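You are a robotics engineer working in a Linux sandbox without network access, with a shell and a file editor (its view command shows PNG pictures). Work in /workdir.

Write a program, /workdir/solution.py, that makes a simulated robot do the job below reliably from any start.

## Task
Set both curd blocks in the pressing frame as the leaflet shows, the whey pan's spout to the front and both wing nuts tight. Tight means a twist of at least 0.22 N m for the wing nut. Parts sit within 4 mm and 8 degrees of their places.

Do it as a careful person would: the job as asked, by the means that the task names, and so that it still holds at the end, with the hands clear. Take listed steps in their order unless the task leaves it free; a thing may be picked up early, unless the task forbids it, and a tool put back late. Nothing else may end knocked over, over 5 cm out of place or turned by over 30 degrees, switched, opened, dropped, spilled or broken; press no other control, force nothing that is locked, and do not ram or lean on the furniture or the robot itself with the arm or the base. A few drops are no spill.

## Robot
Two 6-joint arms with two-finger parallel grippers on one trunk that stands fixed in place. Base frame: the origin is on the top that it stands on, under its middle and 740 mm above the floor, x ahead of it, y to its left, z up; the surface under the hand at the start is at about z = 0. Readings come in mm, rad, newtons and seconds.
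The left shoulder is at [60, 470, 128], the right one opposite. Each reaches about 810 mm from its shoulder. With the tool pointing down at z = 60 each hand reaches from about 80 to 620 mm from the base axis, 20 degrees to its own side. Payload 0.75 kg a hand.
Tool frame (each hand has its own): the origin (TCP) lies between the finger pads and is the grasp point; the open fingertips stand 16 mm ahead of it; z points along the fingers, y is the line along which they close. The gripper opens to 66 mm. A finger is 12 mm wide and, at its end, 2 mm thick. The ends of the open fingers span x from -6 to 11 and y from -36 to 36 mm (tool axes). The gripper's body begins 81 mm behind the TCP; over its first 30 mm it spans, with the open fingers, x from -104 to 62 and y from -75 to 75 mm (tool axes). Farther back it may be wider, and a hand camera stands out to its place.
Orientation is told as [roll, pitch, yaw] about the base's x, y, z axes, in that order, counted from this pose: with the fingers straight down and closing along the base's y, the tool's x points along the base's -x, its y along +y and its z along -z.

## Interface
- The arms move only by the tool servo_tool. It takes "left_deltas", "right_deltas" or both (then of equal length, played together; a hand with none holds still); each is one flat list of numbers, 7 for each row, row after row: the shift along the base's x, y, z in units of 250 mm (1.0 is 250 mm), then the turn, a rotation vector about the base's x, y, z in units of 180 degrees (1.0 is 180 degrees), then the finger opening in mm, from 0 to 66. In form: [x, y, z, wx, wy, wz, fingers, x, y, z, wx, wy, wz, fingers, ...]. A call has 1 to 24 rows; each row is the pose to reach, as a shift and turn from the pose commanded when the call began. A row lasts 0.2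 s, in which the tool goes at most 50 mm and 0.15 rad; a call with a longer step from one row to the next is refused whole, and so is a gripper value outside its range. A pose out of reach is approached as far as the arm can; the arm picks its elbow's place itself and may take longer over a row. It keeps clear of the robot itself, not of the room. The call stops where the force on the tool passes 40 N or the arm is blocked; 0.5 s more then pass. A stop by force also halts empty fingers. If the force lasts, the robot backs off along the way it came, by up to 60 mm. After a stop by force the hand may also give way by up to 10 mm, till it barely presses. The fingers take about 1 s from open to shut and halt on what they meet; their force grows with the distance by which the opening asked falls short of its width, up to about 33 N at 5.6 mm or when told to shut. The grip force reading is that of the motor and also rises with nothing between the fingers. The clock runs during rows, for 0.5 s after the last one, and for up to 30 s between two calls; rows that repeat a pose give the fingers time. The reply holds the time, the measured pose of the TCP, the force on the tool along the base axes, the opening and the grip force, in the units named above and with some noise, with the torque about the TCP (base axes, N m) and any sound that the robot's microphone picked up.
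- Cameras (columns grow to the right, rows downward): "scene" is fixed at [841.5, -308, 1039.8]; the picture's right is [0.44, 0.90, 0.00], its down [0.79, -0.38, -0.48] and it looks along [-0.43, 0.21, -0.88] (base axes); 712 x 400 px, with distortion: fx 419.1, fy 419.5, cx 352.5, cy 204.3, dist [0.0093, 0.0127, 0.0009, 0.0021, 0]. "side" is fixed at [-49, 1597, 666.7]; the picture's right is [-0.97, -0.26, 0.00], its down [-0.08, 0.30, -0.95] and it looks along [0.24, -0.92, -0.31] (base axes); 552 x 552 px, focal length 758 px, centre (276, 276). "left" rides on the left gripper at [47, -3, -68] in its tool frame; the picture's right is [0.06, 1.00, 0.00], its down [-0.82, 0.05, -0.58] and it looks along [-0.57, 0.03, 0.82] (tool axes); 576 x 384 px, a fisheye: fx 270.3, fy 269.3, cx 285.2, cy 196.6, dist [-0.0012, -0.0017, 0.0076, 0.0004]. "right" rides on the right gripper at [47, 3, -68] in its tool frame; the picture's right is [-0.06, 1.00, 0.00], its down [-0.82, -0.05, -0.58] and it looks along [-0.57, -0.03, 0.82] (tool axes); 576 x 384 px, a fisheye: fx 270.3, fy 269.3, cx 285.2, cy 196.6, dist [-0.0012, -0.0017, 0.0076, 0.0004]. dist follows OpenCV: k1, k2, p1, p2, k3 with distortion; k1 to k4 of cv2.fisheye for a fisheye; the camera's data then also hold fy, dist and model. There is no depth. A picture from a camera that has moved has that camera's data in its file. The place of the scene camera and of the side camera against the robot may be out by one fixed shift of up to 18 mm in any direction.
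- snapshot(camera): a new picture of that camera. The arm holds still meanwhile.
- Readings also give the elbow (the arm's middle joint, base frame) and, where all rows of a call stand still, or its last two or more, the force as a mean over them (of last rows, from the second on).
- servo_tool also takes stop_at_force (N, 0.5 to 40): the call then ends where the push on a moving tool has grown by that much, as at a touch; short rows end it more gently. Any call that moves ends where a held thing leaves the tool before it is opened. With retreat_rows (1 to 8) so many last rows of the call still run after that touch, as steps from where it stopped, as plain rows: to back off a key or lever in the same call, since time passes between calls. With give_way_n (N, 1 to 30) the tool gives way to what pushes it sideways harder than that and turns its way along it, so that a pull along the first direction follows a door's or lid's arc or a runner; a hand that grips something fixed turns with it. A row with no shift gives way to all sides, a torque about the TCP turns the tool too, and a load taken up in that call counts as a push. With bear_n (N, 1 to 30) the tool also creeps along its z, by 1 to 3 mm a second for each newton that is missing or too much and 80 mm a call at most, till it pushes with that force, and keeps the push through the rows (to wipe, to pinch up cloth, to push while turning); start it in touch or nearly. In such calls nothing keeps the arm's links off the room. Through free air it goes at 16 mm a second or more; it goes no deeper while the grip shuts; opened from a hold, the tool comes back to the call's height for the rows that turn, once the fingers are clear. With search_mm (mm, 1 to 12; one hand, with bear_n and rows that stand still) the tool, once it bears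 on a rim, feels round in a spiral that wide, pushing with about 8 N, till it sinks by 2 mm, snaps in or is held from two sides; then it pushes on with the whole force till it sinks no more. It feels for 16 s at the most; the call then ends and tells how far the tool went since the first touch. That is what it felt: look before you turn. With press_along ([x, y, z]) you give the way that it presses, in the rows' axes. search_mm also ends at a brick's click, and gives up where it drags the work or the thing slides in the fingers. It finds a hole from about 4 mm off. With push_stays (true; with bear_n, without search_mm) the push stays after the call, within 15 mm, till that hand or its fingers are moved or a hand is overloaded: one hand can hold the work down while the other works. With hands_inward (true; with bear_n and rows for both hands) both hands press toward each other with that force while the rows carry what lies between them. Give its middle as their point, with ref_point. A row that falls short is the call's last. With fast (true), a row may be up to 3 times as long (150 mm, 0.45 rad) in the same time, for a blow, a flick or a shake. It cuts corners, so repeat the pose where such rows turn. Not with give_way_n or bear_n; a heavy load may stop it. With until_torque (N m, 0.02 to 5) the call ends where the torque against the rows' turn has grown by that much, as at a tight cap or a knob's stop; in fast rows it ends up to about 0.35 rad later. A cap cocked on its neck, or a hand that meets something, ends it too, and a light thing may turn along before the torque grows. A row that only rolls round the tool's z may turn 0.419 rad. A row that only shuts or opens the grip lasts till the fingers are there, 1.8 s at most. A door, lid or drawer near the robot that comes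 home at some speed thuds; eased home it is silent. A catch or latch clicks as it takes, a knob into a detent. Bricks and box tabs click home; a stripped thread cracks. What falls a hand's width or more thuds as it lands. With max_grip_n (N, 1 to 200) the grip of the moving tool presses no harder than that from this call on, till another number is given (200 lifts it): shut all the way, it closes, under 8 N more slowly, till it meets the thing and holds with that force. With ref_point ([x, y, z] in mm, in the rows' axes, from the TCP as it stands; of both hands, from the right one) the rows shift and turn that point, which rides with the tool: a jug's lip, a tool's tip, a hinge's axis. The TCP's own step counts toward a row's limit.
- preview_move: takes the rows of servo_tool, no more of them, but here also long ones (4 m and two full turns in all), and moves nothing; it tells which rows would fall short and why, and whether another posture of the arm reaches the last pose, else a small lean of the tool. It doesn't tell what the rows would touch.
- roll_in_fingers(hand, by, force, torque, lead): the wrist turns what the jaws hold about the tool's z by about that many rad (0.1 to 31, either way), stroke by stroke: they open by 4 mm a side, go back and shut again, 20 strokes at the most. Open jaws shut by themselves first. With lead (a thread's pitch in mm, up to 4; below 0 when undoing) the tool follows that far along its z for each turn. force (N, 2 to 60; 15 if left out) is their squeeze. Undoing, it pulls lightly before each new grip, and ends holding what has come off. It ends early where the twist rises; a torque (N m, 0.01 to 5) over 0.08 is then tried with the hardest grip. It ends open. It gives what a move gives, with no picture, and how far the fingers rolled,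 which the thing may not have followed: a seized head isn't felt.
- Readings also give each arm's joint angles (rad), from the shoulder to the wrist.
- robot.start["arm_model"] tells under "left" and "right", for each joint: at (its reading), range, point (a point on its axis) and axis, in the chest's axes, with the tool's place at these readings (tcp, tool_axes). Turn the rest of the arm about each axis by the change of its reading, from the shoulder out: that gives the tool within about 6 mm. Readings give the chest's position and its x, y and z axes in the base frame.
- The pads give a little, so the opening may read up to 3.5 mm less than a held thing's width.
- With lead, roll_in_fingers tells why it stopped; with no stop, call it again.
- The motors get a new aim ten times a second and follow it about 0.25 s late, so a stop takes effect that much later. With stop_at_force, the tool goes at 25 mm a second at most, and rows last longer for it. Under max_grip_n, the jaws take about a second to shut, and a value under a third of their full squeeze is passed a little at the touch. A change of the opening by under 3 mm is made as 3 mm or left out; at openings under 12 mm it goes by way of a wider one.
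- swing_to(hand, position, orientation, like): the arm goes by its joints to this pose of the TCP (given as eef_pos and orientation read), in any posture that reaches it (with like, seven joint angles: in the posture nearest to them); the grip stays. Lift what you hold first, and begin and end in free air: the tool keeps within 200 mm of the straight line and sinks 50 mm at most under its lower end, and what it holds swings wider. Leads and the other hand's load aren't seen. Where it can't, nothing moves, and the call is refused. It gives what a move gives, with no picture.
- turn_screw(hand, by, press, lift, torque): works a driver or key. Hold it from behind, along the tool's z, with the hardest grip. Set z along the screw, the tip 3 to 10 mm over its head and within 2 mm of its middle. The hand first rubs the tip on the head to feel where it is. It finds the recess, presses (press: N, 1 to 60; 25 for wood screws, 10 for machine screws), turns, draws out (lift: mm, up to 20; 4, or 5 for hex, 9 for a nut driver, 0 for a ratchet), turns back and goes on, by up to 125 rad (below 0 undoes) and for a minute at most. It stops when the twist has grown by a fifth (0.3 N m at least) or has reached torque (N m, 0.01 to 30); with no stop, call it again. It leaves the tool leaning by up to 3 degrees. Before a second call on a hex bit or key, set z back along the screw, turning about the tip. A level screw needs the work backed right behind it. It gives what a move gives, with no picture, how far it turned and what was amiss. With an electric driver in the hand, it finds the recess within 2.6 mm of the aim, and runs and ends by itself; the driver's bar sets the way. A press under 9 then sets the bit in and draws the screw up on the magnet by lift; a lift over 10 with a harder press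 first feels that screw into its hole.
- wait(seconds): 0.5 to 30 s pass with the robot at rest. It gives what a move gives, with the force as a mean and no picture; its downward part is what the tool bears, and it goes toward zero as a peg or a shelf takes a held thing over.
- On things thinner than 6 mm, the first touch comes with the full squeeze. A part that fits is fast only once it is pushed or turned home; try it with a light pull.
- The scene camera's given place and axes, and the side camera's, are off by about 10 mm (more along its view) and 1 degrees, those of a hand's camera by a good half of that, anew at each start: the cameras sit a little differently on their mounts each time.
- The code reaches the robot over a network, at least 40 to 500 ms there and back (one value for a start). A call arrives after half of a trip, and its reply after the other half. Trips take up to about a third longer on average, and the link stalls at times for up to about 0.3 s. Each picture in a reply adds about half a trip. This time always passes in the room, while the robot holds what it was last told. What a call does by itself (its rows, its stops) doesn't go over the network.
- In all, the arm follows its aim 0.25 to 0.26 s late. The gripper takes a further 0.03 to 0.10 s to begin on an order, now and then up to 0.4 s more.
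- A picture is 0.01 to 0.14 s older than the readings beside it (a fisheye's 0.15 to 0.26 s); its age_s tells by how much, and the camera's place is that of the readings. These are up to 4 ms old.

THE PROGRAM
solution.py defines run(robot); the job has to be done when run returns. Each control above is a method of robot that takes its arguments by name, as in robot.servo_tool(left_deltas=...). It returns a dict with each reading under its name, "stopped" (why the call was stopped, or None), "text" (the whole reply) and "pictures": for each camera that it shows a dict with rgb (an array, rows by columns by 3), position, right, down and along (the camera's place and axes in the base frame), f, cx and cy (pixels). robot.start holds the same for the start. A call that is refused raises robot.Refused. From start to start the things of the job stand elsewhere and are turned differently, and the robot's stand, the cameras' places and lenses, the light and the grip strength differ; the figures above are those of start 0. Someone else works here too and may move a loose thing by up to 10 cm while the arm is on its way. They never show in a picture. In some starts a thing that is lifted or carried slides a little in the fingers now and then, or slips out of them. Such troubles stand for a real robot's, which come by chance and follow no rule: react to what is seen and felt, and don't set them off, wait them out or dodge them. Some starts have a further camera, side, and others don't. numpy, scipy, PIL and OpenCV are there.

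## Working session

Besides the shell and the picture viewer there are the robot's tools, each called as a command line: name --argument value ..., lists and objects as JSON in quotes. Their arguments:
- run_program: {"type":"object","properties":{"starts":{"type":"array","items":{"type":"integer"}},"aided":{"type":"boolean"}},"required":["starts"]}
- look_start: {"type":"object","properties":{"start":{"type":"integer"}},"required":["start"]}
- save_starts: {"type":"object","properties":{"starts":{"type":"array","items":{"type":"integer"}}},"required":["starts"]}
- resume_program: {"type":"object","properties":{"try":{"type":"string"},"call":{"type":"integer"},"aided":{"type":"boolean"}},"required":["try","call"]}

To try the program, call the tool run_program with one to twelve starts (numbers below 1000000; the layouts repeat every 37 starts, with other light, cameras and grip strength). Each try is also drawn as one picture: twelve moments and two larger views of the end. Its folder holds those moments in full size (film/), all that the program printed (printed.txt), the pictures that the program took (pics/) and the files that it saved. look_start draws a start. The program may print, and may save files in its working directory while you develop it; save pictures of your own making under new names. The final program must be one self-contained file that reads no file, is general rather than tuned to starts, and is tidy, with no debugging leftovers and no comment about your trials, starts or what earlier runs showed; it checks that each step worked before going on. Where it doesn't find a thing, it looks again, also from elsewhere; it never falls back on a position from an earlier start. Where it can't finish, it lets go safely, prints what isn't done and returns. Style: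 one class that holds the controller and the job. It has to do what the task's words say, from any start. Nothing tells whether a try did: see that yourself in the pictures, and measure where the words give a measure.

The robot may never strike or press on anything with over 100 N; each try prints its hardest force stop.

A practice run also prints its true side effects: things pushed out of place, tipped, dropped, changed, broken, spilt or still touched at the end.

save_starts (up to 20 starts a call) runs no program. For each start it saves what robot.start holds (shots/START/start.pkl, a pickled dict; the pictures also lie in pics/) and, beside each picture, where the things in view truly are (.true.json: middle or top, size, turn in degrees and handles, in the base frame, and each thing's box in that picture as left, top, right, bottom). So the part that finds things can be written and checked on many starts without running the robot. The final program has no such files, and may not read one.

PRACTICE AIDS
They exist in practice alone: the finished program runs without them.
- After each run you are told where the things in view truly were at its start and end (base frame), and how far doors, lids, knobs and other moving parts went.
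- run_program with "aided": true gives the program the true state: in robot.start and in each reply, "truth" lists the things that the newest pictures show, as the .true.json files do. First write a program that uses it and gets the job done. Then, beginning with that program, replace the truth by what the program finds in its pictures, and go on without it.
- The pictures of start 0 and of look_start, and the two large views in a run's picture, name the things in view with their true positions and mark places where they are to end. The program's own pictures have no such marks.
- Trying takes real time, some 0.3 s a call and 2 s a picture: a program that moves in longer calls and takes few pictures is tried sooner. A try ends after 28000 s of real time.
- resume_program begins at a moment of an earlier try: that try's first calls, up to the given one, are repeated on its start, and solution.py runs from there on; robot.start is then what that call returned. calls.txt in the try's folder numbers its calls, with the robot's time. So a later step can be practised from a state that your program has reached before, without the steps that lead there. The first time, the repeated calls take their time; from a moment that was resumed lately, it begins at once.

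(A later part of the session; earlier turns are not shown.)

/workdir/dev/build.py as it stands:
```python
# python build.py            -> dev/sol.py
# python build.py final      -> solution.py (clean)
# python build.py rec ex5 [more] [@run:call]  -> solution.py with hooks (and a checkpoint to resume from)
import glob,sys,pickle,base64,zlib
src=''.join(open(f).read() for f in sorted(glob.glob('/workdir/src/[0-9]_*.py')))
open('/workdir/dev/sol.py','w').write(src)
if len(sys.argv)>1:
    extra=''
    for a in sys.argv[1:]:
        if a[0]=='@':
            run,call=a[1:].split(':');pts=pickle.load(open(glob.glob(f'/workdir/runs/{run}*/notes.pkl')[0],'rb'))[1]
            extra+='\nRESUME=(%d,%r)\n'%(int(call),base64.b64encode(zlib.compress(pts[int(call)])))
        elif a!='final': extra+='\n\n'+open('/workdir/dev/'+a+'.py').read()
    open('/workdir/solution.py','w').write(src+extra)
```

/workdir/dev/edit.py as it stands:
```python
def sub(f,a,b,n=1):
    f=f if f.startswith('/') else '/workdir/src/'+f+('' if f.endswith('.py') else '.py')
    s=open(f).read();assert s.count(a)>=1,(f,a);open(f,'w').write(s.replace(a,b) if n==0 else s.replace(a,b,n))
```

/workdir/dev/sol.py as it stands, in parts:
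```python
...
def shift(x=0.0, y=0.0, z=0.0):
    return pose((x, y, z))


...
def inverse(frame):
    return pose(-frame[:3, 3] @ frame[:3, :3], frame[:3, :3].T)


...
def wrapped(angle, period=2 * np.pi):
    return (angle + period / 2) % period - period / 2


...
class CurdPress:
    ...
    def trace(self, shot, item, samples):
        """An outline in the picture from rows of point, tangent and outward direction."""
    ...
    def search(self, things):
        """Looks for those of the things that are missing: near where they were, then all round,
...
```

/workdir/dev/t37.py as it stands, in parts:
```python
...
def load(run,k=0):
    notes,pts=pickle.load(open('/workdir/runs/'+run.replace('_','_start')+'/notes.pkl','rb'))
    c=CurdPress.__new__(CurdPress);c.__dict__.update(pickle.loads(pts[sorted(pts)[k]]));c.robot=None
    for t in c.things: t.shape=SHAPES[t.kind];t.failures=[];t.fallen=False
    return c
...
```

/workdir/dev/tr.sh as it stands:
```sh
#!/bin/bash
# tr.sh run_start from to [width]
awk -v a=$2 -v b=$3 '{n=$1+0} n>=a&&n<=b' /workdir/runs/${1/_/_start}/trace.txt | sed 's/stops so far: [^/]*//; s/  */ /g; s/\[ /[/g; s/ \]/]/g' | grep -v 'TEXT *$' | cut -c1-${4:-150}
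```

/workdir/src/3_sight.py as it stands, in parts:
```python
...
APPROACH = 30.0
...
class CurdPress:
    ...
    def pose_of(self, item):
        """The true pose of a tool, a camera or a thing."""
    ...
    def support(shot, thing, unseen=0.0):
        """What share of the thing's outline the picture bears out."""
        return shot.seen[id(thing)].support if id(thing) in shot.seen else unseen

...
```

View /workdir/tmp/look.png

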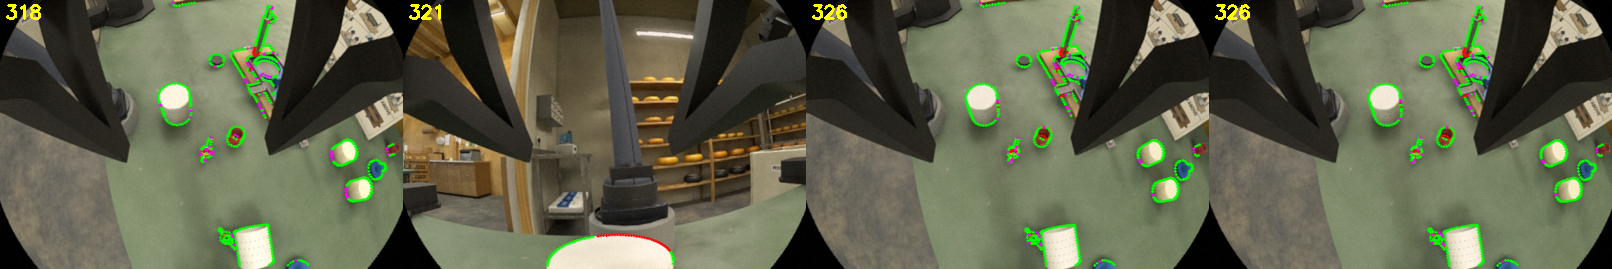

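```bash
cd /workdir/dev; cp ../tmp/src_v8/3_sight.py ../src/3_sight.py; python - <<'EOF'
from edit import sub
sub('6_skills','''        expected = self.pose_of(thing)

        def goal(height=APPROACH):
            return shift(z=height) @ self.pose_of(thing) @ grip.tool
''','''        expected = self.pose_of(thing)
        # A hand that leans far sees the thing against the room, where less of its outline shows.
        least = 0.55 if (expected @ grip.tool @ arm.mount)[2, 2] < -0.3 else 0.25

        def goal(height=APPROACH):
            return shift(z=height) @ self.pose_of(thing) @ grip.tool
''')
sub('6_skills','''self.support(shot, thing) < 0.55 and (near''','''self.support(shot, thing) < least and (near''')
EOF
python build.py; python - <<'EOF'
import pickle,numpy as np
notes,pts=pickle.load(open('/workdir/runs/049_start6/notes.pkl','rb'))
for n in (154,158,160,165,167,197,199,216,218,227,244): print(n,round(notes[n]['cam'][2,2],2),[(o[0],round(o[1],2)) for o in notes[n]['out']][:3])
EOF
python build.py rec ex5 up3 @049_start6:316; diff -r ../src ../tmp/src_v8
```

```text
154 -0.03 [('mould', np.float64(0.52))]
158 -0.18 [('mould', np.float64(0.63))]
160 -0.19 [('mould', np.float64(0.5))]
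165 -1.0 [('mould', np.float64(1.0))]
167 -1.0 [('mould', np.float64(1.0))]
197 0.14 []
199 0.15 [('mould', np.float64(0.36))]
216 0.13 [('mould', np.float64(0.5))]
218 0.13 [('mould', np.float64(0.33))]
227 -0.01 [('mould', np.float64(0.48)), ('nut', np.float64(0.93))]
244 -0.03 [('mould', np.float64(0.5)), ('nut', np.float64(0.9))]
diff -r ../src/6_skills.py ../tmp/src_v8/6_skills.py
70,71d69
<         # A hand that leans far sees the thing against the room, where less of its outline shows.
<         least = 0.55 if (expected @ grip.tool @ arm.mount)[2, 2] < -0.3 else 0.25
80c78
<             if self.support(shot, thing) < least and (near or outline and outline.share > 0.5):
---
>             if self.support(shot, thing) < 0.55 and (near or outline and outline.share > 0.5):
```

resume_program --try "049_start6" --call 316

```text
start 6: the program ran to its end; ended at 2467 s after 802 calls; force stops 0; side effects: none; picture: runs/051_start6/film.png
truly, at the start (base frame, mm): whey pan middle [263.0, 233.0, 9.0], turned -103.0 degrees; mould guide middle [492.0, -102.0, 15.0], turned 63.0 degrees; baby mould middle [343.0, -263.0, 33.0], turned 11.0 degrees; curd block middle [452.0, -251.0, 23.0], turned -64.0 degrees; mould follower middle [560.0, -339.0, 18.0], turned 105.0 degrees; press spring middle [223.0, -127.0, 20.0], turned 146.0 degrees; spring pad middle [264.0, 79.0, 9.0], turned 82.0 degrees; baby mould middle [428.0, -447.0, 33.0], turned -87.0 degrees; curd block middle [451.0, -346.0, 23.0], turned 161.0 degrees; mould follower middle [245.0, -432.0, 18.0], turned -161.0 degrees; press spring middle [669.0, -325.0, 20.0], turned 118.0 degrees; spring pad middle [530.0, 241.0, 9.0], turned 95.0 degrees; pressing bar middle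 [361.0, 435.0, 9.0], turned -1.0 degrees; wing nut middle [161.0, -134.0, 13.0], turned -128.0 degrees; wing nut middle [143.0, -302.0, 13.0], turned -70.0 degrees
truly, at the end (base frame, mm): whey pan middle [353.0, -40.0, 29.0], turned -89.0 degrees; mould guide middle [370.0, -40.0, 39.0], turned 90.0 degrees; baby mould middle [370.0, -87.0, 57.0], turned 78.0 degrees; curd block middle [370.0, 7.0, 51.0], turned -34.0 degrees; mould follower middle [370.0, 9.0, 92.0], turned 150.0 degrees; press spring middle [371.0, 9.0, 106.0], turned 146.0 degrees; spring pad middle [370.0, 8.0, 127.0], turned 97.0 degrees; baby mould middle [370.0, 8.0, 57.0], turned -84.0 degrees; curd block middle [369.0, -88.0, 51.0], turned -169.0 degrees; mould follower middle [370.0, -87.0, 92.0], turned -130.0 degrees; press spring middle [369.0, -88.0, 106.0], turned 90.0 degrees; spring pad middle [369.0, -88.0, 127.0], turned 98.0 degrees; pressing bar middle [370.0, -40.0, 146.0], turned 90.0 degrees; wing nut middle [370.0, -148.0, 167.0], turned 9.0 degrees; wing nut middle [370.0, 68.0, 167.0], turned 77.0 degrees
calls 1118 cpu 130 15 2
```

```bash
cd /workdir/dev; ./tr.sh 051_6 316 520 150 | grep "TAKE\|failed\|LOST\|refound" | head -20; python build.py final; cd ..; cp solution.py tmp/final_v9.py; rm -rf tmp/src_v9; cp -r src tmp/src_v9; awk 'length>100' solution.py | wc -l; wc -l solution.py; grep -n "open(\|pickle\|truth\|print(\|import " solution.py; python - <<'EOF'
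import ast,re,collections
s=open('/workdir/solution.py').read();t=ast.parse(s)
names=[n.name for n in ast.walk(t) if isinstance(n,(ast.FunctionDef,ast.ClassDef))]
for n in t.body:
    if isinstance(n,ast.Assign):
        for x in ast.walk(n.targets[0]):
            if isinstance(x,ast.Name): names.append(x.id)
print('used once:',[n for n in set(names) if len(re.findall(r'\b'+n+r'\b',s))<2])
for f in ast.walk(t):
    if isinstance(f,ast.FunctionDef):
        st={x.id for x in ast.walk(f) if isinstance(x,ast.Name) and isinstance(x.ctx,ast.Store)}|{a.arg for a in f.args.args}
        ld={x.id for x in ast.walk(f) if isinstance(x,ast.Name) and isinstance(x.ctx,ast.Load)}
        u=st-ld-{'_'}
        if u: print(f.name,u)
attrs=collections.Counter((x.attr,type(x.ctx).__name__) for x in ast.walk(t) if isinstance(x,ast.Attribute))
print('stored only:',[a for (a,c) in attrs if c=='Store' and (a,'Load') not in attrs])
EOF
ls runs | sed 's/.*start//' | sort -n | uniq | awk '$1>95' | tr '\n' ' '
```

```text
318 TAKE mould right tilt 117 cost 0.9 relay lean 180 to 90 [140.7 -30.3 65.9]
323 take failed mould
326 TAKE mould left tilt 117 cost 1.0 relay lean 180 to 90 [141. -30.7 65.9]
332 take failed mould
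336 TAKE mould right tilt 117 cost 1.2 relay lean 180 to 90 [140.9 -31.1 65.9]
341 take failed mould
344 TAKE mould left tilt 117 cost 1.3 relay lean 180 to 90 [141.1 -30.8 65.9]
350 take failed mould
354 TAKE mould right tilt 126 cost 1.5 relay lean 180 to 90 [140.9 -30.8 65.9]
359 take failed mould
362 TAKE mould left tilt 126 cost 1.6 relay lean 180 to 90 [140.8 -30.1 65.9]
368 take failed mould
372 TAKE mould right tilt 117 cost 1.8 relay lean 180 to 90 [141.2 -31.3 65.9]
377 take failed mould
380 TAKE mould left tilt 117 cost 1.9 relay lean 180 to 90 [141.1 -31. 65.9]
386 take failed mould
390 TAKE mould right tilt 126 cost 2.1 relay lean 180 to 90 [141.2 -31. 65.9]
395 take failed mould
398 TAKE mould right tilt 117 cost 2.0 relay lean 180 to 90 [140.2 -30. 65.9]
420 TAKE mould right tilt 45 cost 0.6 relay lean 89 to 0 [174.3 20.4 27.4]
0
2190 solution.py
8:import contextlib
9:import itertools
10:from types import SimpleNamespace as Record
12:import cv2
13:import numpy as np
14:from scipy.spatial import ConvexHull
15:from scipy.spatial.transform import Rotation
2182:            print(f'Not done, as {trouble}. Not in place: {", ".join(left) or "nothing"}. '
used once: ['__init__']
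stored only: []
98 105 106 108 110 123 124 160 
```

run_program --starts '[96,97,99,100,101,102,103,104,107,109,111,112]'

```text
start 96: the program ran to its end; ended at 1253 s after 703 calls; force stops 0; side effects: none; picture: runs/052_start96/film.png
truly, at the start (base frame, mm): whey pan middle [169.0, 129.0, 9.0], turned -75.0 degrees; mould guide middle [370.0, 226.0, 15.0], turned -88.0 degrees; baby mould middle [611.0, -329.0, 33.0], turned -163.0 degrees; curd block middle [453.0, -160.0, 23.0], turned -66.0 degrees; mould follower middle [271.0, -491.0, 18.0], turned 18.0 degrees; press spring middle [440.0, -494.0, 20.0], turned 1.0 degrees; spring pad middle [214.0, 360.0, 9.0], turned 61.0 degrees; baby mould middle [484.0, -343.0, 33.0], turned -3.0 degrees; curd block middle [290.0, -368.0, 23.0], turned -115.0 degrees; mould follower middle [186.0, -149.0, 18.0], turned -128.0 degrees; press spring middle [200.0, -435.0, 20.0], turned -158.0 degrees; spring pad middle [137.0, 298.0, 9.0], turned -84.0 degrees; pressing bar middle [458.0, 260.0, 9.0], turned -88.0 degrees; wing nut middle [278.0, -207.0, 13.0], turned -129.0 degrees; wing nut middle [209.0, -277.0, 13.0], turned 136.0 degrees
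truly, at the end (base frame, mm): whey pan middle [304.0, -40.0, 29.0], turned -90.0 degrees; mould guide middle [320.0, -40.0, 39.0], turned 90.0 degrees; baby mould middle [320.0, -88.0, 57.0], turned -12.0 degrees; curd block middle [320.0, -87.0, 51.0], turned -43.0 degrees; mould follower middle [320.0, -87.0, 92.0], turned 78.0 degrees; press spring middle [320.0, 8.0, 106.0], turned 47.0 degrees; spring pad middle [319.0, -88.0, 127.0], turned -134.0 degrees; baby mould middle [320.0, 8.0, 57.0], turned 43.0 degrees; curd block middle [319.0, 8.0, 51.0], turned -99.0 degrees; mould follower middle [320.0, 9.0, 92.0], turned -158.0 degrees; press spring middle [320.0, -87.0, 106.0], turned -129.0 degrees; spring pad middle [320.0, 8.0, 127.0], turned 65.0 degrees; pressing bar middle [320.0, -40.0, 146.0], turned 90.0 degrees; wing nut middle [320.0, 68.0, 167.0], turned -93.0 degrees; wing nut middle [320.0, -148.0, 167.0], turned -166.0 degrees

start 97: the program ran to its end; ended at 1369 s after 710 calls; force stops 0; side effects: none; picture: runs/052_start97/film.png
truly, at the start (base frame, mm): whey pan middle [286.0, 217.0, 9.0], turned -90.0 degrees; mould guide middle [405.0, 245.0, 15.0], turned -88.0 degrees; baby mould middle [488.0, -236.0, 33.0], turned -167.0 degrees; curd block middle [370.0, -256.0, 23.0], turned -47.0 degrees; mould follower middle [238.0, -545.0, 18.0], turned -179.0 degrees; press spring middle [122.0, -235.0, 20.0], turned -8.0 degrees; spring pad middle [234.0, 355.0, 9.0], turned 73.0 degrees; baby mould middle [476.0, -106.0, 33.0], turned 152.0 degrees; curd block middle [345.0, -390.0, 23.0], turned 87.0 degrees; mould follower middle [553.0, -350.0, 18.0], turned 70.0 degrees; press spring middle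 [591.0, -420.0, 20.0], turned 23.0 degrees; spring pad middle [185.0, 193.0, 9.0], turned -105.0 degrees; pressing bar middle [511.0, 144.0, 9.0], turned -89.0 degrees; wing nut middle [207.0, -137.0, 13.0], turned -67.0 degrees; wing nut middle [234.0, -333.0, 13.0], turned -72.0 degrees
truly, at the end (base frame, mm): whey pan middle [354.0, -41.0, 29.0], turned -90.0 degrees; mould guide middle [371.0, -40.0, 39.0], turned 91.0 degrees; baby mould middle [369.0, 7.0, 57.0], turned -136.0 degrees; curd block middle [371.0, -90.0, 51.0], turned -19.0 degrees; mould follower middle [371.0, -88.0, 92.0], turned -105.0 degrees; press spring middle [372.0, -87.0, 106.0], turned -23.0 degrees; spring pad middle [371.0, -87.0, 127.0], turned -107.0 degrees; baby mould middle [371.0, -88.0, 57.0], turned 48.0 degrees; curd block middle [368.0, 5.0, 51.0], turned 134.0 degrees; mould follower middle [370.0, 8.0, 92.0], turned 113.0 degrees; press spring middle [369.0, 9.0, 106.0], turned 82.0 degrees; spring pad middle [369.0, 9.0, 127.0], turned -119.0 degrees; pressing bar middle [369.0, -39.0, 146.0], turned -90.0 degrees; wing nut middle [370.0, -148.0, 167.0], turned 11.0 degrees; wing nut middle [370.0, 68.0, 167.0], turned 90.0 degrees

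start 99: the program ran to its end; ended at 1234 s after 664 calls; force stops 0; side effects: none; picture: runs/052_start99/film.png
truly, at the start (base frame, mm): whey pan middle [104.0, 277.0, 9.0], turned -105.0 degrees; mould guide middle [251.0, 297.0, 15.0], turned -86.0 degrees; baby mould middle [357.0, 74.0, 33.0], turned -148.0 degrees; curd block middle [373.0, -109.0, 23.0], turned -111.0 degrees; mould follower middle [109.0, -90.0, 18.0], turned -99.0 degrees; press spring middle [226.0, -326.0, 20.0], turned -85.0 degrees; spring pad middle [129.0, 45.0, 9.0], turned 88.0 degrees; baby mould middle [256.0, -242.0, 33.0], turned -25.0 degrees; curd block middle [353.0, -288.0, 23.0], turned -68.0 degrees; mould follower middle [201.0, -440.0, 18.0], turned -174.0 degrees; press spring middle [12.0, -240.0, 20.0], turned 120.0 degrees; spring pad middle [272.0, 547.0, 9.0], turned -62.0 degrees; pressing bar middle [358.0, 267.0, 9.0], turned 89.0 degrees; wing nut middle [88.0, -166.0, 13.0], turned -113.0 degrees; wing nut middle [117.0, -305.0, 13.0], turned 89.0 degrees; leaflet middle [544.0, 51.0, 133.0], turned -90.0 degrees
truly, at the end (base frame, mm): whey pan middle [203.0, 10.0, 29.0], turned -89.0 degrees; mould guide middle [220.0, 10.0, 39.0], turned -89.0 degrees; baby mould middle [220.0, 58.0, 57.0], turned -133.0 degrees; curd block middle [220.0, 57.0, 51.0], turned -81.0 degrees; mould follower middle [220.0, 58.0, 92.0], turned -99.0 degrees; press spring middle [220.0, -37.0, 106.0], turned -55.0 degrees; spring pad middle [220.0, -38.0, 127.0], turned 14.0 degrees; baby mould middle [220.0, -37.0, 57.0], turned -58.0 degrees; curd block middle [220.0, -38.0, 51.0], turned -25.0 degrees; mould follower middle [221.0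, -38.0, 92.0], turned -116.0 degrees; press spring middle [220.0, 59.0, 106.0], turned 89.0 degrees; spring pad middle [220.0, 60.0, 127.0], turned -153.0 degrees; pressing bar middle [219.0, 11.0, 146.0], turned 90.0 degrees; wing nut middle [220.0, -98.0, 167.0], turned -15.0 degrees; wing nut middle [220.0, 118.0, 167.0], turned 76.0 degrees; cordless electrode middle [695.0, -470.0, 263.0], turned 0.0 degrees

start 100: the program ran to its end; ended at 1315 s after 733 calls; force stops 0; side effects: none; picture: runs/052_start100/film.png
truly, at the start (base frame, mm): whey pan middle [242.0, 201.0, 9.0], turned -106.0 degrees; mould guide middle [386.0, 215.0, 15.0], turned -86.0 degrees; baby mould middle [473.0, -111.0, 33.0], turned -108.0 degrees; curd block middle [411.0, -317.0, 23.0], turned 117.0 degrees; mould follower middle [194.0, -163.0, 18.0], turned -8.0 degrees; press spring middle [165.0, -312.0, 20.0], turned -177.0 degrees; spring pad middle [399.0, 415.0, 9.0], turned 156.0 degrees; baby mould middle [520.0, -416.0, 33.0], turned 121.0 degrees; curd block middle [299.0, -458.0, 23.0], turned 148.0 degrees; mould follower middle [66.0, -321.0, 18.0], turned 140.0 degrees; press spring middle [278.0, -617.0, 20.0], turned 158.0 degrees; spring pad middle [363.0, 355.0, 9.0], turned -112.0 degrees; pressing bar middle [480.0, 159.0, 9.0], turned -96.0 degrees; wing nut middle [218.0, -246.0, 13.0], turned -76.0 degrees; wing nut middle [202.0, -418.0, 13.0], turned -37.0 degrees; leaflet middle [642.0, -98.0, 133.0], turned -91.0 degrees
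truly, at the end (base frame, mm): whey pan middle [303.0, -89.0, 29.0], turned -90.0 degrees; mould guide middle [320.0, -90.0, 39.0], turned 91.0 degrees; baby mould middle [319.0, -137.0, 57.0], turned 1.0 degrees; curd block middle [320.0, -139.0, 51.0], turned 151.0 degrees; mould follower middle [320.0, -137.0, 92.0], turned -21.0 degrees; press spring middle [320.0, -40.0, 106.0], turned -173.0 degrees; spring pad middle [320.0, -40.0, 127.0], turned 81.0 degrees; baby mould middle [320.0, -41.0, 57.0], turned -176.0 degrees; mould follower middle [320.0, -41.0, 92.0], turned 111.0 degrees; press spring middle [320.0, -138.0, 106.0], turned -112.0 degrees; spring pad middle [321.0, -139.0, 127.0], turned 51.0 degrees; pressing bar middle [320.0, -91.0, 146.0], turned -90.0 degrees; wing nut middle [320.0, -198.0, 167.0], turned -172.0 degrees; wing nut middle [320.0, 18.0, 167.0], turned -105.0 degrees

start 101: the program ran to its end; ended at 1341 s after 737 calls; force stops 0; side effects: none; picture: runs/052_start101/film.png
truly, at the start (base frame, mm): whey pan middle [161.0, 162.0, 9.0], turned -78.0 degrees; mould guide middle [321.0, 186.0, 15.0], turned -110.0 degrees; baby mould middle [657.0, -380.0, 33.0], turned 60.0 degrees; curd block middle [332.0, -239.0, 23.0], turned -75.0 degrees; mould follower middle [244.0, -320.0, 18.0], turned 2.0 degrees; press spring middle [349.0, -330.0, 20.0], turned -114.0 degrees; spring pad middle [466.0, 448.0, 9.0], turned -15.0 degrees; baby mould middle [436.0, -487.0, 33.0], turned -127.0 degrees; curd block middle [454.0, -347.0, 23.0], turned 43.0 degrees; mould follower middle [225.0, -418.0, 18.0], turned 155.0 degrees; press spring middle [452.0, -220.0, 20.0], turned -160.0 degrees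; spring pad middle [364.0, 364.0, 9.0], turned -63.0 degrees; pressing bar middle [515.0, 254.0, 9.0], turned -87.0 degrees; wing nut middle [239.0, -195.0, 13.0], turned -58.0 degrees; wing nut middle [136.0, -294.0, 13.0], turned -106.0 degrees
truly, at the end (base frame, mm): whey pan middle [352.0, -40.0, 29.0], turned -90.0 degrees; mould guide middle [370.0, -39.0, 39.0], turned 90.0 degrees; baby mould middle [370.0, -87.0, 57.0], turned 2.0 degrees; curd block middle [370.0, -86.0, 51.0], turned -56.0 degrees; mould follower middle [370.0, 8.0, 92.0], turned 18.0 degrees; press spring middle [371.0, -87.0, 106.0], turned -99.0 degrees; spring pad middle [369.0, 9.0, 127.0], turned -45.0 degrees; baby mould middle [370.0, 8.0, 57.0], turned -66.0 degrees; curd block middle [370.0, 8.0, 51.0], turned 88.0 degrees; mould follower middle [371.0, -87.0, 92.0], turned -176.0 degrees; press spring middle [370.0, 9.0, 106.0], turned -144.0 degrees; spring pad middle [370.0, -88.0, 127.0], turned 87.0 degrees; pressing bar middle [370.0, -40.0, 146.0], turned 90.0 degrees; wing nut middle [370.0, -148.0, 167.0], turned 9.0 degrees; wing nut middle [370.0, 68.0, 167.0], turned -88.0 degrees

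start 102: the program ran to its end; ended at 1509 s after 729 calls; force stops 0; side effects: none; picture: runs/052_start102/film.png
truly, at the start (base frame, mm): whey pan middle [187.0, 276.0, 9.0], turned -78.0 degrees; mould guide middle [356.0, 280.0, 15.0], turned -90.0 degrees; baby mould middle [457.0, -131.0, 33.0], turned -179.0 degrees; curd block middle [382.0, -197.0, 23.0], turned -100.0 degrees; mould follower middle [250.0, -490.0, 18.0], turned -90.0 degrees; press spring middle [212.0, -195.0, 20.0], turned 52.0 degrees; spring pad middle [108.0, 78.0, 9.0], turned -58.0 degrees; baby mould middle [444.0, -407.0, 33.0], turned -106.0 degrees; curd block middle [293.0, -200.0, 23.0], turned 78.0 degrees; mould follower middle [500.0, -310.0, 18.0], turned 21.0 degrees; press spring middle [366.0, -427.0, 20.0], turned -125.0 degrees; spring pad middle [208.0, 448.0, 9.0], turned -11.0 degrees; pressing bar middle [480.0, 89.0, 9.0], turned 91.0 degrees; wing nut middle [204.0, -113.0, 13.0], turned 78.0 degrees; wing nut middle [149.0, -247.0, 13.0], turned -99.0 degrees; leaflet middle [627.0, 10.0, 133.0], turned -89.0 degrees
truly, at the end (base frame, mm): whey pan middle [304.0, 9.0, 29.0], turned -90.0 degrees; mould guide middle [321.0, 10.0, 39.0], turned -90.0 degrees; baby mould middle [320.0, 59.0, 57.0], turned -150.0 degrees; curd block middle [321.0, -38.0, 51.0], turned -86.0 degrees; mould follower middle [320.0, -38.0, 92.0], turned -31.0 degrees; press spring middle [320.0, -38.0, 106.0], turned 52.0 degrees; spring pad middle [320.0, 59.0, 127.0], turned -117.0 degrees; baby mould middle [321.0, -38.0, 57.0], turned -148.0 degrees; curd block middle [320.0, 58.0, 51.0], turned 94.0 degrees; mould follower middle [321.0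, 59.0, 92.0], turned 66.0 degrees; press spring middle [321.0, 59.0, 106.0], turned -50.0 degrees; spring pad middle [320.0, -38.0, 127.0], turned 140.0 degrees; pressing bar middle [321.0, 10.0, 146.0], turned 90.0 degrees; wing nut middle [320.0, 118.0, 167.0], turned -91.0 degrees; wing nut middle [320.0, -98.0, 167.0], turned 19.0 degrees

start 103: the program ran to its end; ended at 1422 s after 686 calls; force stops 0; side effects: none; picture: runs/052_start103/film.png
truly, at the start (base frame, mm): whey pan middle [193.0, 243.0, 9.0], turned -40.0 degrees; mould guide middle [362.0, 283.0, 15.0], turned 94.0 degrees; baby mould middle [224.0, -118.0, 33.0], turned -145.0 degrees; curd block middle [332.0, -186.0, 23.0], turned -81.0 degrees; mould follower middle [444.0, -63.0, 18.0], turned -71.0 degrees; press spring middle [214.0, -293.0, 20.0], turned 120.0 degrees; spring pad middle [339.0, 428.0, 9.0], turned 175.0 degrees; baby mould middle [449.0, -209.0, 33.0], turned 156.0 degrees; curd block middle [419.0, -290.0, 23.0], turned -94.0 degrees; mould follower middle [315.0, -409.0, 18.0], turned -5.0 degrees; press spring middle [422.0, -471.0, 20.0], turned -103.0 degrees; spring pad middle [406.0, 445.0, 9.0], turned 97.0 degrees; pressing bar middle [482.0, 261.0, 9.0], turned 89.0 degrees; wing nut middle [242.0, -223.0, 13.0], turned -79.0 degrees; wing nut middle [146.0, -279.0, 13.0], turned -119.0 degrees; leaflet middle [635.0, 4.0, 133.0], turned -90.0 degrees
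truly, at the end (base frame, mm): whey pan middle [303.0, 11.0, 29.0], turned -90.0 degrees; mould guide middle [319.0, 10.0, 39.0], turned 91.0 degrees; baby mould middle [319.0, 58.0, 57.0], turned -160.0 degrees; curd block middle [321.0, -38.0, 51.0], turned -64.0 degrees; mould follower middle [320.0, 58.0, 92.0], turned -43.0 degrees; press spring middle [321.0, 59.0, 106.0], turned 133.0 degrees; spring pad middle [320.0, -37.0, 127.0], turned 160.0 degrees; baby mould middle [320.0, -38.0, 57.0], turned 101.0 degrees; curd block middle [320.0, 56.0, 51.0], turned -48.0 degrees; mould follower middle [320.0, -37.0, 92.0], turned 40.0 degrees; press spring middle [320.0, -37.0, 106.0], turned -47.0 degrees; spring pad middle [320.0, 59.0, 127.0], turned 38.0 degrees; pressing bar middle [320.0, 10.0, 146.0], turned 90.0 degrees; wing nut middle [320.0, 118.0, 167.0], turned 89.0 degrees; wing nut middle [320.0, -98.0, 167.0], turned -8.0 degrees

start 104: the program ran to its end; ended at 1296 s after 719 calls; force stops 0; side effects: none; picture: runs/052_start104/film.png
truly, at the start (base frame, mm): whey pan middle [285.0, 286.0, 9.0], turned -90.0 degrees; mould guide middle [398.0, 334.0, 15.0], turned 90.0 degrees; baby mould middle [610.0, -330.0, 33.0], turned 133.0 degrees; curd block middle [323.0, -121.0, 23.0], turned -71.0 degrees; mould follower middle [176.0, 122.0, 18.0], turned -148.0 degrees; press spring middle [150.0, -356.0, 20.0], turned -161.0 degrees; spring pad middle [99.0, 242.0, 9.0], turned 48.0 degrees; baby mould middle [527.0, -65.0, 33.0], turned 163.0 degrees; curd block middle [396.0, -269.0, 23.0], turned 150.0 degrees; mould follower middle [254.0, -27.0, 18.0], turned -157.0 degrees; press spring middle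 [433.0, -193.0, 20.0], turned 58.0 degrees; spring pad middle [341.0, 565.0, 9.0], turned 129.0 degrees; pressing bar middle [505.0, 150.0, 9.0], turned 85.0 degrees; wing nut middle [170.0, -41.0, 13.0], turned -106.0 degrees; wing nut middle [307.0, -297.0, 13.0], turned -100.0 degrees
truly, at the end (base frame, mm): whey pan middle [354.0, 60.0, 29.0], turned -90.0 degrees; mould guide middle [371.0, 60.0, 39.0], turned 90.0 degrees; baby mould middle [370.0, 109.0, 57.0], turned 179.0 degrees; curd block middle [371.0, 12.0, 51.0], turned -22.0 degrees; mould follower middle [369.0, 12.0, 92.0], turned -133.0 degrees; press spring middle [370.0, 11.0, 106.0], turned 4.0 degrees; spring pad middle [369.0, 109.0, 127.0], turned 79.0 degrees; baby mould middle [370.0, 12.0, 57.0], turned 108.0 degrees; curd block middle [371.0, 107.0, 51.0], turned -134.0 degrees; mould follower middle [370.0, 108.0, 92.0], turned -126.0 degrees; press spring middle [370.0, 108.0, 106.0], turned -32.0 degrees; spring pad middle [371.0, 11.0, 127.0], turned 84.0 degrees; pressing bar middle [371.0, 60.0, 146.0], turned 90.0 degrees; wing nut middle [370.0, -48.0, 167.0], turned -28.0 degrees; wing nut middle [370.0, 168.0, 167.0], turned 100.0 degrees
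truly, parts that move: cal button of the acidity meter slides from 0 (shut) to 2 (open) mm: -0 at the start, -0 to -0 on the way, -0 at the end

start 107: the program ran to its end; ended at 1557 s after 801 calls; force stops 0; side effects: none; picture: runs/052_start107/film.png
truly, at the start (base frame, mm): whey pan middle [165.0, 196.0, 9.0], turned -93.0 degrees; mould guide middle [445.0, 292.0, 15.0], turned -78.0 degrees; baby mould middle [518.0, -4.0, 33.0], turned -170.0 degrees; curd block middle [380.0, -147.0, 23.0], turned -111.0 degrees; mould follower middle [258.0, -310.0, 18.0], turned -105.0 degrees; press spring middle [162.0, -373.0, 20.0], turned -105.0 degrees; spring pad middle [253.0, 501.0, 9.0], turned -143.0 degrees; baby mould middle [489.0, -313.0, 33.0], turned -60.0 degrees; curd block middle [393.0, -291.0, 23.0], turned -78.0 degrees; mould follower middle [262.0, -65.0, 18.0], turned -75.0 degrees; press spring middle [353.0, -393.0, 20.0], turned -55.0 degrees; spring pad middle [335.0, 497.0, 9.0], turned 87.0 degrees; pressing bar middle [544.0, 394.0, 9.0], turned -90.0 degrees; wing nut middle [160.0, -138.0, 13.0], turned -115.0 degrees; wing nut middle [331.0, -233.0, 13.0], turned -102.0 degrees
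truly, at the end (base frame, mm): whey pan middle [354.0, 61.0, 29.0], turned -90.0 degrees; mould guide middle [370.0, 61.0, 39.0], turned -90.0 degrees; baby mould middle [369.0, 12.0, 57.0], turned 178.0 degrees; curd block middle [370.0, 13.0, 51.0], turned -109.0 degrees; mould follower middle [370.0, 12.0, 92.0], turned 45.0 degrees; press spring middle [369.0, 109.0, 106.0], turned 89.0 degrees; spring pad middle [370.0, 13.0, 127.0], turned 110.0 degrees; baby mould middle [370.0, 108.0, 57.0], turned -60.0 degrees; curd block middle [371.0, 109.0, 51.0], turned -1.0 degrees; mould follower middle [370.0, 108.0, 92.0], turned 46.0 degrees; press spring middle [370.0, 12.0, 106.0], turned -145.0 degrees; spring pad middle [369.0, 108.0, 127.0], turned 42.0 degrees; pressing bar middle [370.0, 60.0, 146.0], turned -90.0 degrees; wing nut middle [370.0, -48.0, 167.0], turned 17.0 degrees; wing nut middle [370.0, 168.0, 167.0], turned 101.0 degrees

start 109: the program ran to its end; ended at 1296 s after 699 calls; force stops 0; side effects: none; picture: runs/052_start109/film.png
truly, at the start (base frame, mm): whey pan middle [301.0, 256.0, 9.0], turned -79.0 degrees; mould guide middle [439.0, 273.0, 15.0], turned -90.0 degrees; baby mould middle [498.0, -312.0, 33.0], turned -57.0 degrees; curd block middle [496.0, -133.0, 23.0], turned -21.0 degrees; mould follower middle [277.0, 42.0, 18.0], turned 95.0 degrees; press spring middle [250.0, -82.0, 20.0], turned -46.0 degrees; spring pad middle [332.0, 408.0, 9.0], turned -161.0 degrees; baby mould middle [339.0, -346.0, 33.0], turned 155.0 degrees; curd block middle [405.0, -225.0, 23.0], turned -85.0 degrees; mould follower middle [417.0, -496.0, 18.0], turned -24.0 degrees; press spring middle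 [287.0, -219.0, 20.0], turned -90.0 degrees; spring pad middle [150.0, 131.0, 9.0], turned -74.0 degrees; pressing bar middle [526.0, 84.0, 9.0], turned -87.0 degrees; wing nut middle [167.0, -218.0, 13.0], turned -59.0 degrees; wing nut middle [240.0, -385.0, 13.0], turned -66.0 degrees; leaflet middle [678.0, -69.0, 133.0], turned -90.0 degrees
truly, at the end (base frame, mm): whey pan middle [353.0, -39.0, 29.0], turned -90.0 degrees; mould guide middle [370.0, -40.0, 39.0], turned 91.0 degrees; baby mould middle [370.0, 8.0, 57.0], turned 1.0 degrees; curd block middle [370.0, 7.0, 51.0], turned -10.0 degrees; mould follower middle [371.0, 8.0, 92.0], turned 79.0 degrees; press spring middle [371.0, 8.0, 106.0], turned -61.0 degrees; spring pad middle [371.0, -89.0, 127.0], turned -10.0 degrees; baby mould middle [371.0, -88.0, 57.0], turned 154.0 degrees; curd block middle [372.0, -87.0, 51.0], turned -30.0 degrees; mould follower middle [371.0, -88.0, 92.0], turned 33.0 degrees; press spring middle [371.0, -90.0, 106.0], turned -121.0 degrees; spring pad middle [370.0, 8.0, 127.0], turned -104.0 degrees; pressing bar middle [371.0, -40.0, 146.0], turned -90.0 degrees; wing nut middle [370.0, -148.0, 167.0], turned -2.0 degrees; wing nut middle [370.0, 68.0, 167.0], turned -88.0 degrees

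start 111: the program ran to its end; ended at 1389 s after 733 calls; force stops 0; side effects: none; picture: runs/052_start111/film.png
truly, at the start (base frame, mm): whey pan middle [269.0, 236.0, 9.0], turned -96.0 degrees; mould guide middle [424.0, 214.0, 15.0], turned 63.0 degrees; baby mould middle [462.0, -181.0, 33.0], turned 122.0 degrees; curd block middle [348.0, -289.0, 23.0], turned -72.0 degrees; mould follower middle [678.0, -317.0, 18.0], turned -125.0 degrees; press spring middle [270.0, -559.0, 20.0], turned 52.0 degrees; spring pad middle [258.0, -12.0, 9.0], turned 103.0 degrees; baby mould middle [503.0, -342.0, 33.0], turned -9.0 degrees; curd block middle [425.0, -328.0, 23.0], turned -92.0 degrees; mould follower middle [150.0, -351.0, 18.0], turned 15.0 degrees; press spring middle [439.0, -410.0, 20.0], turned 47.0 degrees; spring pad middle [281.0, 426.0, 9.0], turned -151.0 degrees; pressing bar middle [469.0, 384.0, 9.0], turned 2.0 degrees; wing nut middle [218.0, -244.0, 13.0], turned -81.0 degrees; wing nut middle [266.0, -344.0, 13.0], turned -109.0 degrees; leaflet middle [664.0, 49.0, 133.0], turned -95.0 degrees
truly, at the end (base frame, mm): whey pan middle [353.0, -40.0, 29.0], turned -89.0 degrees; mould guide middle [370.0, -40.0, 39.0], turned -90.0 degrees; baby mould middle [370.0, -88.0, 57.0], turned 155.0 degrees; curd block middle [371.0, -90.0, 51.0], turned -55.0 degrees; mould follower middle [370.0, 8.0, 92.0], turned -78.0 degrees; press spring middle [370.0, 9.0, 106.0], turned 129.0 degrees; spring pad middle [370.0, 8.0, 127.0], turned 89.0 degrees; baby mould middle [370.0, 8.0, 57.0], turned 22.0 degrees; curd block middle [371.0, 9.0, 51.0], turned -45.0 degrees; mould follower middle [371.0, -88.0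, 92.0], turned -15.0 degrees; press spring middle [371.0, -88.0, 106.0], turned 94.0 degrees; spring pad middle [371.0, -88.0, 127.0], turned -15.0 degrees; pressing bar middle [370.0, -39.0, 146.0], turned 90.0 degrees; wing nut middle [370.0, 68.0, 167.0], turned 83.0 degrees; wing nut middle [370.0, -148.0, 167.0], turned 10.0 degrees

start 112: the program ran to its end; ended at 1366 s after 752 calls; force stops 0; side effects: none; picture: runs/052_start112/film.png
truly, at the start (base frame, mm): whey pan middle [257.0, 140.0, 9.0], turned -106.0 degrees; mould guide middle [423.0, 239.0, 15.0], turned -101.0 degrees; baby mould middle [328.0, -337.0, 33.0], turned 87.0 degrees; curd block middle [497.0, -235.0, 23.0], turned -121.0 degrees; mould follower middle [231.0, -458.0, 18.0], turned 85.0 degrees; press spring middle [343.0, -571.0, 20.0], turned -125.0 degrees; spring pad middle [210.0, 433.0, 9.0], turned -17.0 degrees; baby mould middle [410.0, -468.0, 33.0], turned 42.0 degrees; curd block middle [412.0, -376.0, 23.0], turned -102.0 degrees; mould follower middle [506.0, -46.0, 18.0], turned -40.0 degrees; press spring middle [239.0, -69.0, 20.0], turned 18.0 degrees; spring pad middle [431.0, 407.0, 9.0], turned 114.0 degrees; pressing bar middle [524.0, 184.0, 9.0], turned -95.0 degrees; wing nut middle [172.0, -203.0, 13.0], turned -83.0 degrees; wing nut middle [144.0, -296.0, 13.0], turned 128.0 degrees
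truly, at the end (base frame, mm): whey pan middle [353.0, -40.0, 29.0], turned -90.0 degrees; mould guide middle [370.0, -40.0, 39.0], turned 90.0 degrees; baby mould middle [371.0, -88.0, 57.0], turned 101.0 degrees; curd block middle [371.0, 8.0, 51.0], turned -85.0 degrees; mould follower middle [371.0, -88.0, 92.0], turned 131.0 degrees; press spring middle [371.0, -89.0, 106.0], turned -49.0 degrees; spring pad middle [371.0, -88.0, 127.0], turned 132.0 degrees; baby mould middle [370.0, 8.0, 57.0], turned 98.0 degrees; curd block middle [370.0, -89.0, 51.0], turned -65.0 degrees; mould follower middle [370.0, 8.0, 92.0], turned -24.0 degrees; press spring middle [371.0, 8.0, 106.0], turned 3.0 degrees; spring pad middle [370.0, 8.0, 127.0], turned 40.0 degrees; pressing bar middle [370.0, -40.0, 146.0], turned -90.0 degrees; wing nut middle [370.0, -148.0, 167.0], turned 2.0 degrees; wing nut middle [370.0, 68.0, 167.0], turned -89.0 degrees
```

```bash
cd /workdir/dev; ./tr.sh 051_6 318 362 150 | cut -c1-140; ls /workdir/runs/052_start100 /workdir/runs/052_start100/film; cat /workdir/runs/052_start*/printed.txt | head
```

```text
 318 look r | fr78 pa84 ba89 gu86 mo92 mo100 cu86 cu88 fo100 fo100 sp100 sp86 pa83 pa100 nu73 nu88
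318 TAKE mould right tilt 117 cost 0.9 relay lean 180 to 90 [140.7 -30.3 65.9]
 321 look r mould sup 0.50 rel [-36.3 -63.4 12.9] lean 90.4 yaw -46.0 | mo50
 323 look r mould sup 0.33 rel [-36.3 -63.4 12.9] lean 90.4 yaw -46.0 | mo33
323 take failed mould
 326 look r mould sup 0.89 rel [-36.3 -63.7 14.1] lean 90.4 yaw -46.0 | fr79 pa84 ba92 gu85 mo89 mo100 cu92 cu94 fo100 fo100 sp100 sp87 pa10
326 TAKE mould left tilt 117 cost 1.0 relay lean 180 to 90 [141. -30.7 65.9]
 330 look l mould sup 0.00 rel [-36.5 20.9 -29.9] lean 90.4 yaw 46.0 | 
 332 look l mould sup 0.17 rel [-36.5 20.9 -29.9] lean 90.4 yaw 46.0 | mo17
332 take failed mould
 336 look r mould sup 0.92 rel [-36.5 20.7 -30.3] lean 90.4 yaw 46.0 | fr80 pa77 ba90 gu90 mo92 mo100 cu96 cu96 fo100 fo100 sp99 sp85 pa100 
336 TAKE mould right tilt 117 cost 1.2 relay lean 180 to 90 [140.9 -31.1 65.9]
 339 look r mould sup 0.52 rel [-36.3 -63.3 13.3] lean 90.4 yaw -46.0 | mo52
 341 look r mould sup 0.34 rel [-36.3 -63.3 13.3] lean 90.4 yaw -46.0 | mo34
341 take failed mould
 344 look r mould sup 0.86 rel [-36.3 -63.8 14.2] lean 90.4 yaw -46.0 | fr88 pa78 ba100 gu84 mo86 mo100 cu92 cu96 fo100 fo100 sp100 sp85 pa1
344 TAKE mould left tilt 117 cost 1.3 relay lean 180 to 90 [141.1 -30.8 65.9]
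 348 look l mould sup 0.00 rel [-36.5 20.8 -30.] lean 90.4 yaw 46.0 | 
 350 look l mould sup 0.34 rel [-36.5 20.8 -30.] lean 90.4 yaw 46.0 | mo34
350 take failed mould
 354 look r mould sup 0.91 rel [-36.5 20.9 -30.2] lean 90.4 yaw 46.0 | fr85 pa85 ba100 gu84 mo91 mo100 cu90 cu96 fo100 fo90 sp100 sp87 pa100
354 TAKE mould right tilt 126 cost 1.5 relay lean 180 to 90 [140.9 -30.8 65.9]
 357 look r mould sup 0.60 rel [-36.5 21.5 -29.5] lean 90.4 yaw 31.0 | mo60 nu92
 359 look r mould sup 0.50 rel [-36.5 21.8 -29.8] lean 90.4 yaw 31.0 | mo50 nu92
359 take failed mould
 362 look r mould sup 0.92 rel [-36.5 21.5 -29.7] lean 90.4 yaw 31.0 | fr82 pa79 ba100 gu87 mo92 mo100 cu86 cu90 fo100 fo88 sp86 sp86 pa100 
362 TAKE mould left tilt 126 cost 1.6 relay lean 180 to 90 [140.8 -30.1 65.9]
/workdir/runs/052_start100:
calls.txt
film
film.png
pics
printed.txt
solution.py

/workdir/runs/052_start100/film:
00_0s.png
01_49s.png
02_92s.png
03_145s.png
04_210s.png
05_292s.png
06_455s.png
07_627s.png
08_820s.png
09_964s.png
10_1128s.png
11_1315s.png
```

View /workdir/runs/052_start100/film.png

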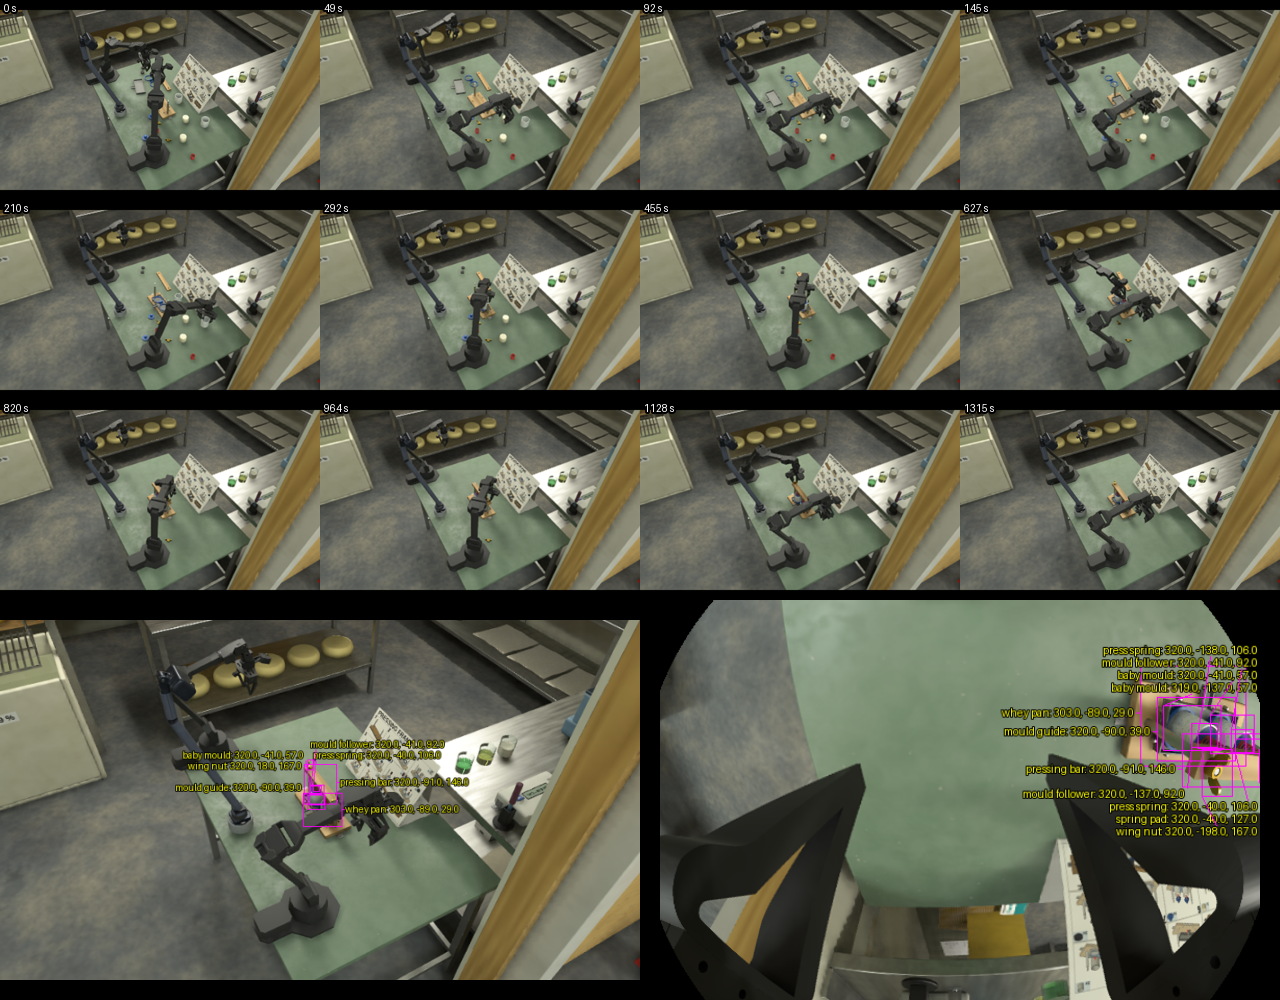

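```bash
cd /workdir/dev; python - <<'EOF'
from edit import sub
sub('6_skills','''            if self.support(shot, thing) < least and (near or outline and outline.share > 0.5):
                thing.trust = 0
''','''            if self.support(shot, thing) >= least:
                thing.trust = max(thing.trust, 1)
            elif near or outline and outline.share > 0.5:
                thing.trust = 0
''')
EOF
python build.py rec ex5 up3 @049_start6:316; cat > t76.py <<'EOF'
# estimated offset of each mould from its true place: before its follower goes in, and at the springs
from sol import *
import pickle,glob,re
np.set_printoptions(precision=1,suppress=True,linewidth=200)
rows=[]
for d in sorted(glob.glob('/workdir/runs/04[2-9]_*')):
    try: notes,pts=pickle.load(open(d+'/notes.pkl','rb'));tr=open(d+'/trace.txt').read()
    except Exception: continue
    a=re.search(r'(\d+) TAKE follower',tr);b=re.search(r'(\d+) TAKE pad',tr)
    if not(a and b): continue
    def offs(n):
        n=max(k for k in notes if k<=n);P=notes[n]['poses'];V=inverse(P[0][1])
        return [np.array([(V@p)[0,3],wrapped((V@p)[1,3],48)]) for k,p in P if k=='mould']
    a=[m for m in re.finditer(r'(\d+) look . follower sup \S+ rel \[\s*(\S+)\s+(\S+)\s+(\S+?)\s*\]',tr) if abs(float(m.group(2)))<4 and abs(float(m.group(3)))<4 and 15<float(m.group(4))<25]
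    if not a: continue
    for o1,o2 in zip(offs(int(a[0].group(1))),offs(int(b.group(1)))): rows.append((np.linalg.norm(o1),np.linalg.norm(o2)))
r=np.array(rows);print(len(r));print('before',np.percentile(r[:,0],[25,50,75,90,100]).round(2).tolist());print('after',np.percentile(r[:,1],[25,50,75,90,97,100]).round(2).tolist())
print([tuple(x.round(1).tolist()) for x in r[np.argsort(-r[:,0])][:24]])
EOF
python t76.py
```

```text
68
before [0.95, 1.38, 2.14, 2.94, 3.62]
after [0.43, 0.79, 1.07, 1.32, 1.72, 254.13]
[(3.6, 1.1), (3.5, 1.1), (3.4, 1.6), (3.4, 1.2), (3.2, 0.4), (3.1, 1.3), (3.0, 0.9), (2.9, 0.4), (2.9, 1.7), (2.8, 1.3), (2.7, 1.0), (2.6, 0.5), (2.5, 1.0), (2.4, 0.5), (2.3, 0.4), (2.2, 1.1), (2.1, 0.4), (2.1, 254.1), (2.1, 1.0), (2.1, 1.0), (2.1, 0.3), (2.0, 0.7), (2.0, 0.4), (1.9, 0.1)]
```

resume_program --try "049_start6" --call 316

```text
start 6: the program ran to its end; ended at 2170 s after 696 calls; force stops 0; side effects: none; picture: runs/053_start6/film.png
truly, at the start (base frame, mm): whey pan middle [263.0, 233.0, 9.0], turned -103.0 degrees; mould guide middle [492.0, -102.0, 15.0], turned 63.0 degrees; baby mould middle [343.0, -263.0, 33.0], turned 11.0 degrees; curd block middle [452.0, -251.0, 23.0], turned -64.0 degrees; mould follower middle [560.0, -339.0, 18.0], turned 105.0 degrees; press spring middle [223.0, -127.0, 20.0], turned 146.0 degrees; spring pad middle [264.0, 79.0, 9.0], turned 82.0 degrees; baby mould middle [428.0, -447.0, 33.0], turned -87.0 degrees; curd block middle [451.0, -346.0, 23.0], turned 161.0 degrees; mould follower middle [245.0, -432.0, 18.0], turned -161.0 degrees; press spring middle [669.0, -325.0, 20.0], turned 118.0 degrees; spring pad middle [530.0, 241.0, 9.0], turned 95.0 degrees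; pressing bar middle [361.0, 435.0, 9.0], turned -1.0 degrees; wing nut middle [161.0, -134.0, 13.0], turned -128.0 degrees; wing nut middle [143.0, -302.0, 13.0], turned -70.0 degrees
truly, at the end (base frame, mm): whey pan middle [353.0, -40.0, 29.0], turned -89.0 degrees; mould guide middle [370.0, -40.0, 39.0], turned 91.0 degrees; baby mould middle [370.0, -88.0, 57.0], turned 109.0 degrees; curd block middle [370.0, 8.0, 51.0], turned -35.0 degrees; mould follower middle [370.0, 8.0, 92.0], turned 150.0 degrees; press spring middle [370.0, 8.0, 106.0], turned 147.0 degrees; spring pad middle [371.0, 9.0, 127.0], turned 83.0 degrees; baby mould middle [370.0, 8.0, 57.0], turned -85.0 degrees; curd block middle [369.0, -89.0, 51.0], turned -167.0 degrees; mould follower middle [370.0, -87.0, 92.0], turned -131.0 degrees; press spring middle [369.0, -87.0, 106.0], turned 88.0 degrees; spring pad middle [368.0, -86.0, 127.0], turned 99.0 degrees; pressing bar middle [371.0, -41.0, 146.0], turned 90.0 degrees; wing nut middle [370.0, -148.0, 167.0], turned 8.0 degrees; wing nut middle [370.0, 68.0, 167.0], turned 91.0 degrees
calls 1012 cpu 80 15 2
```

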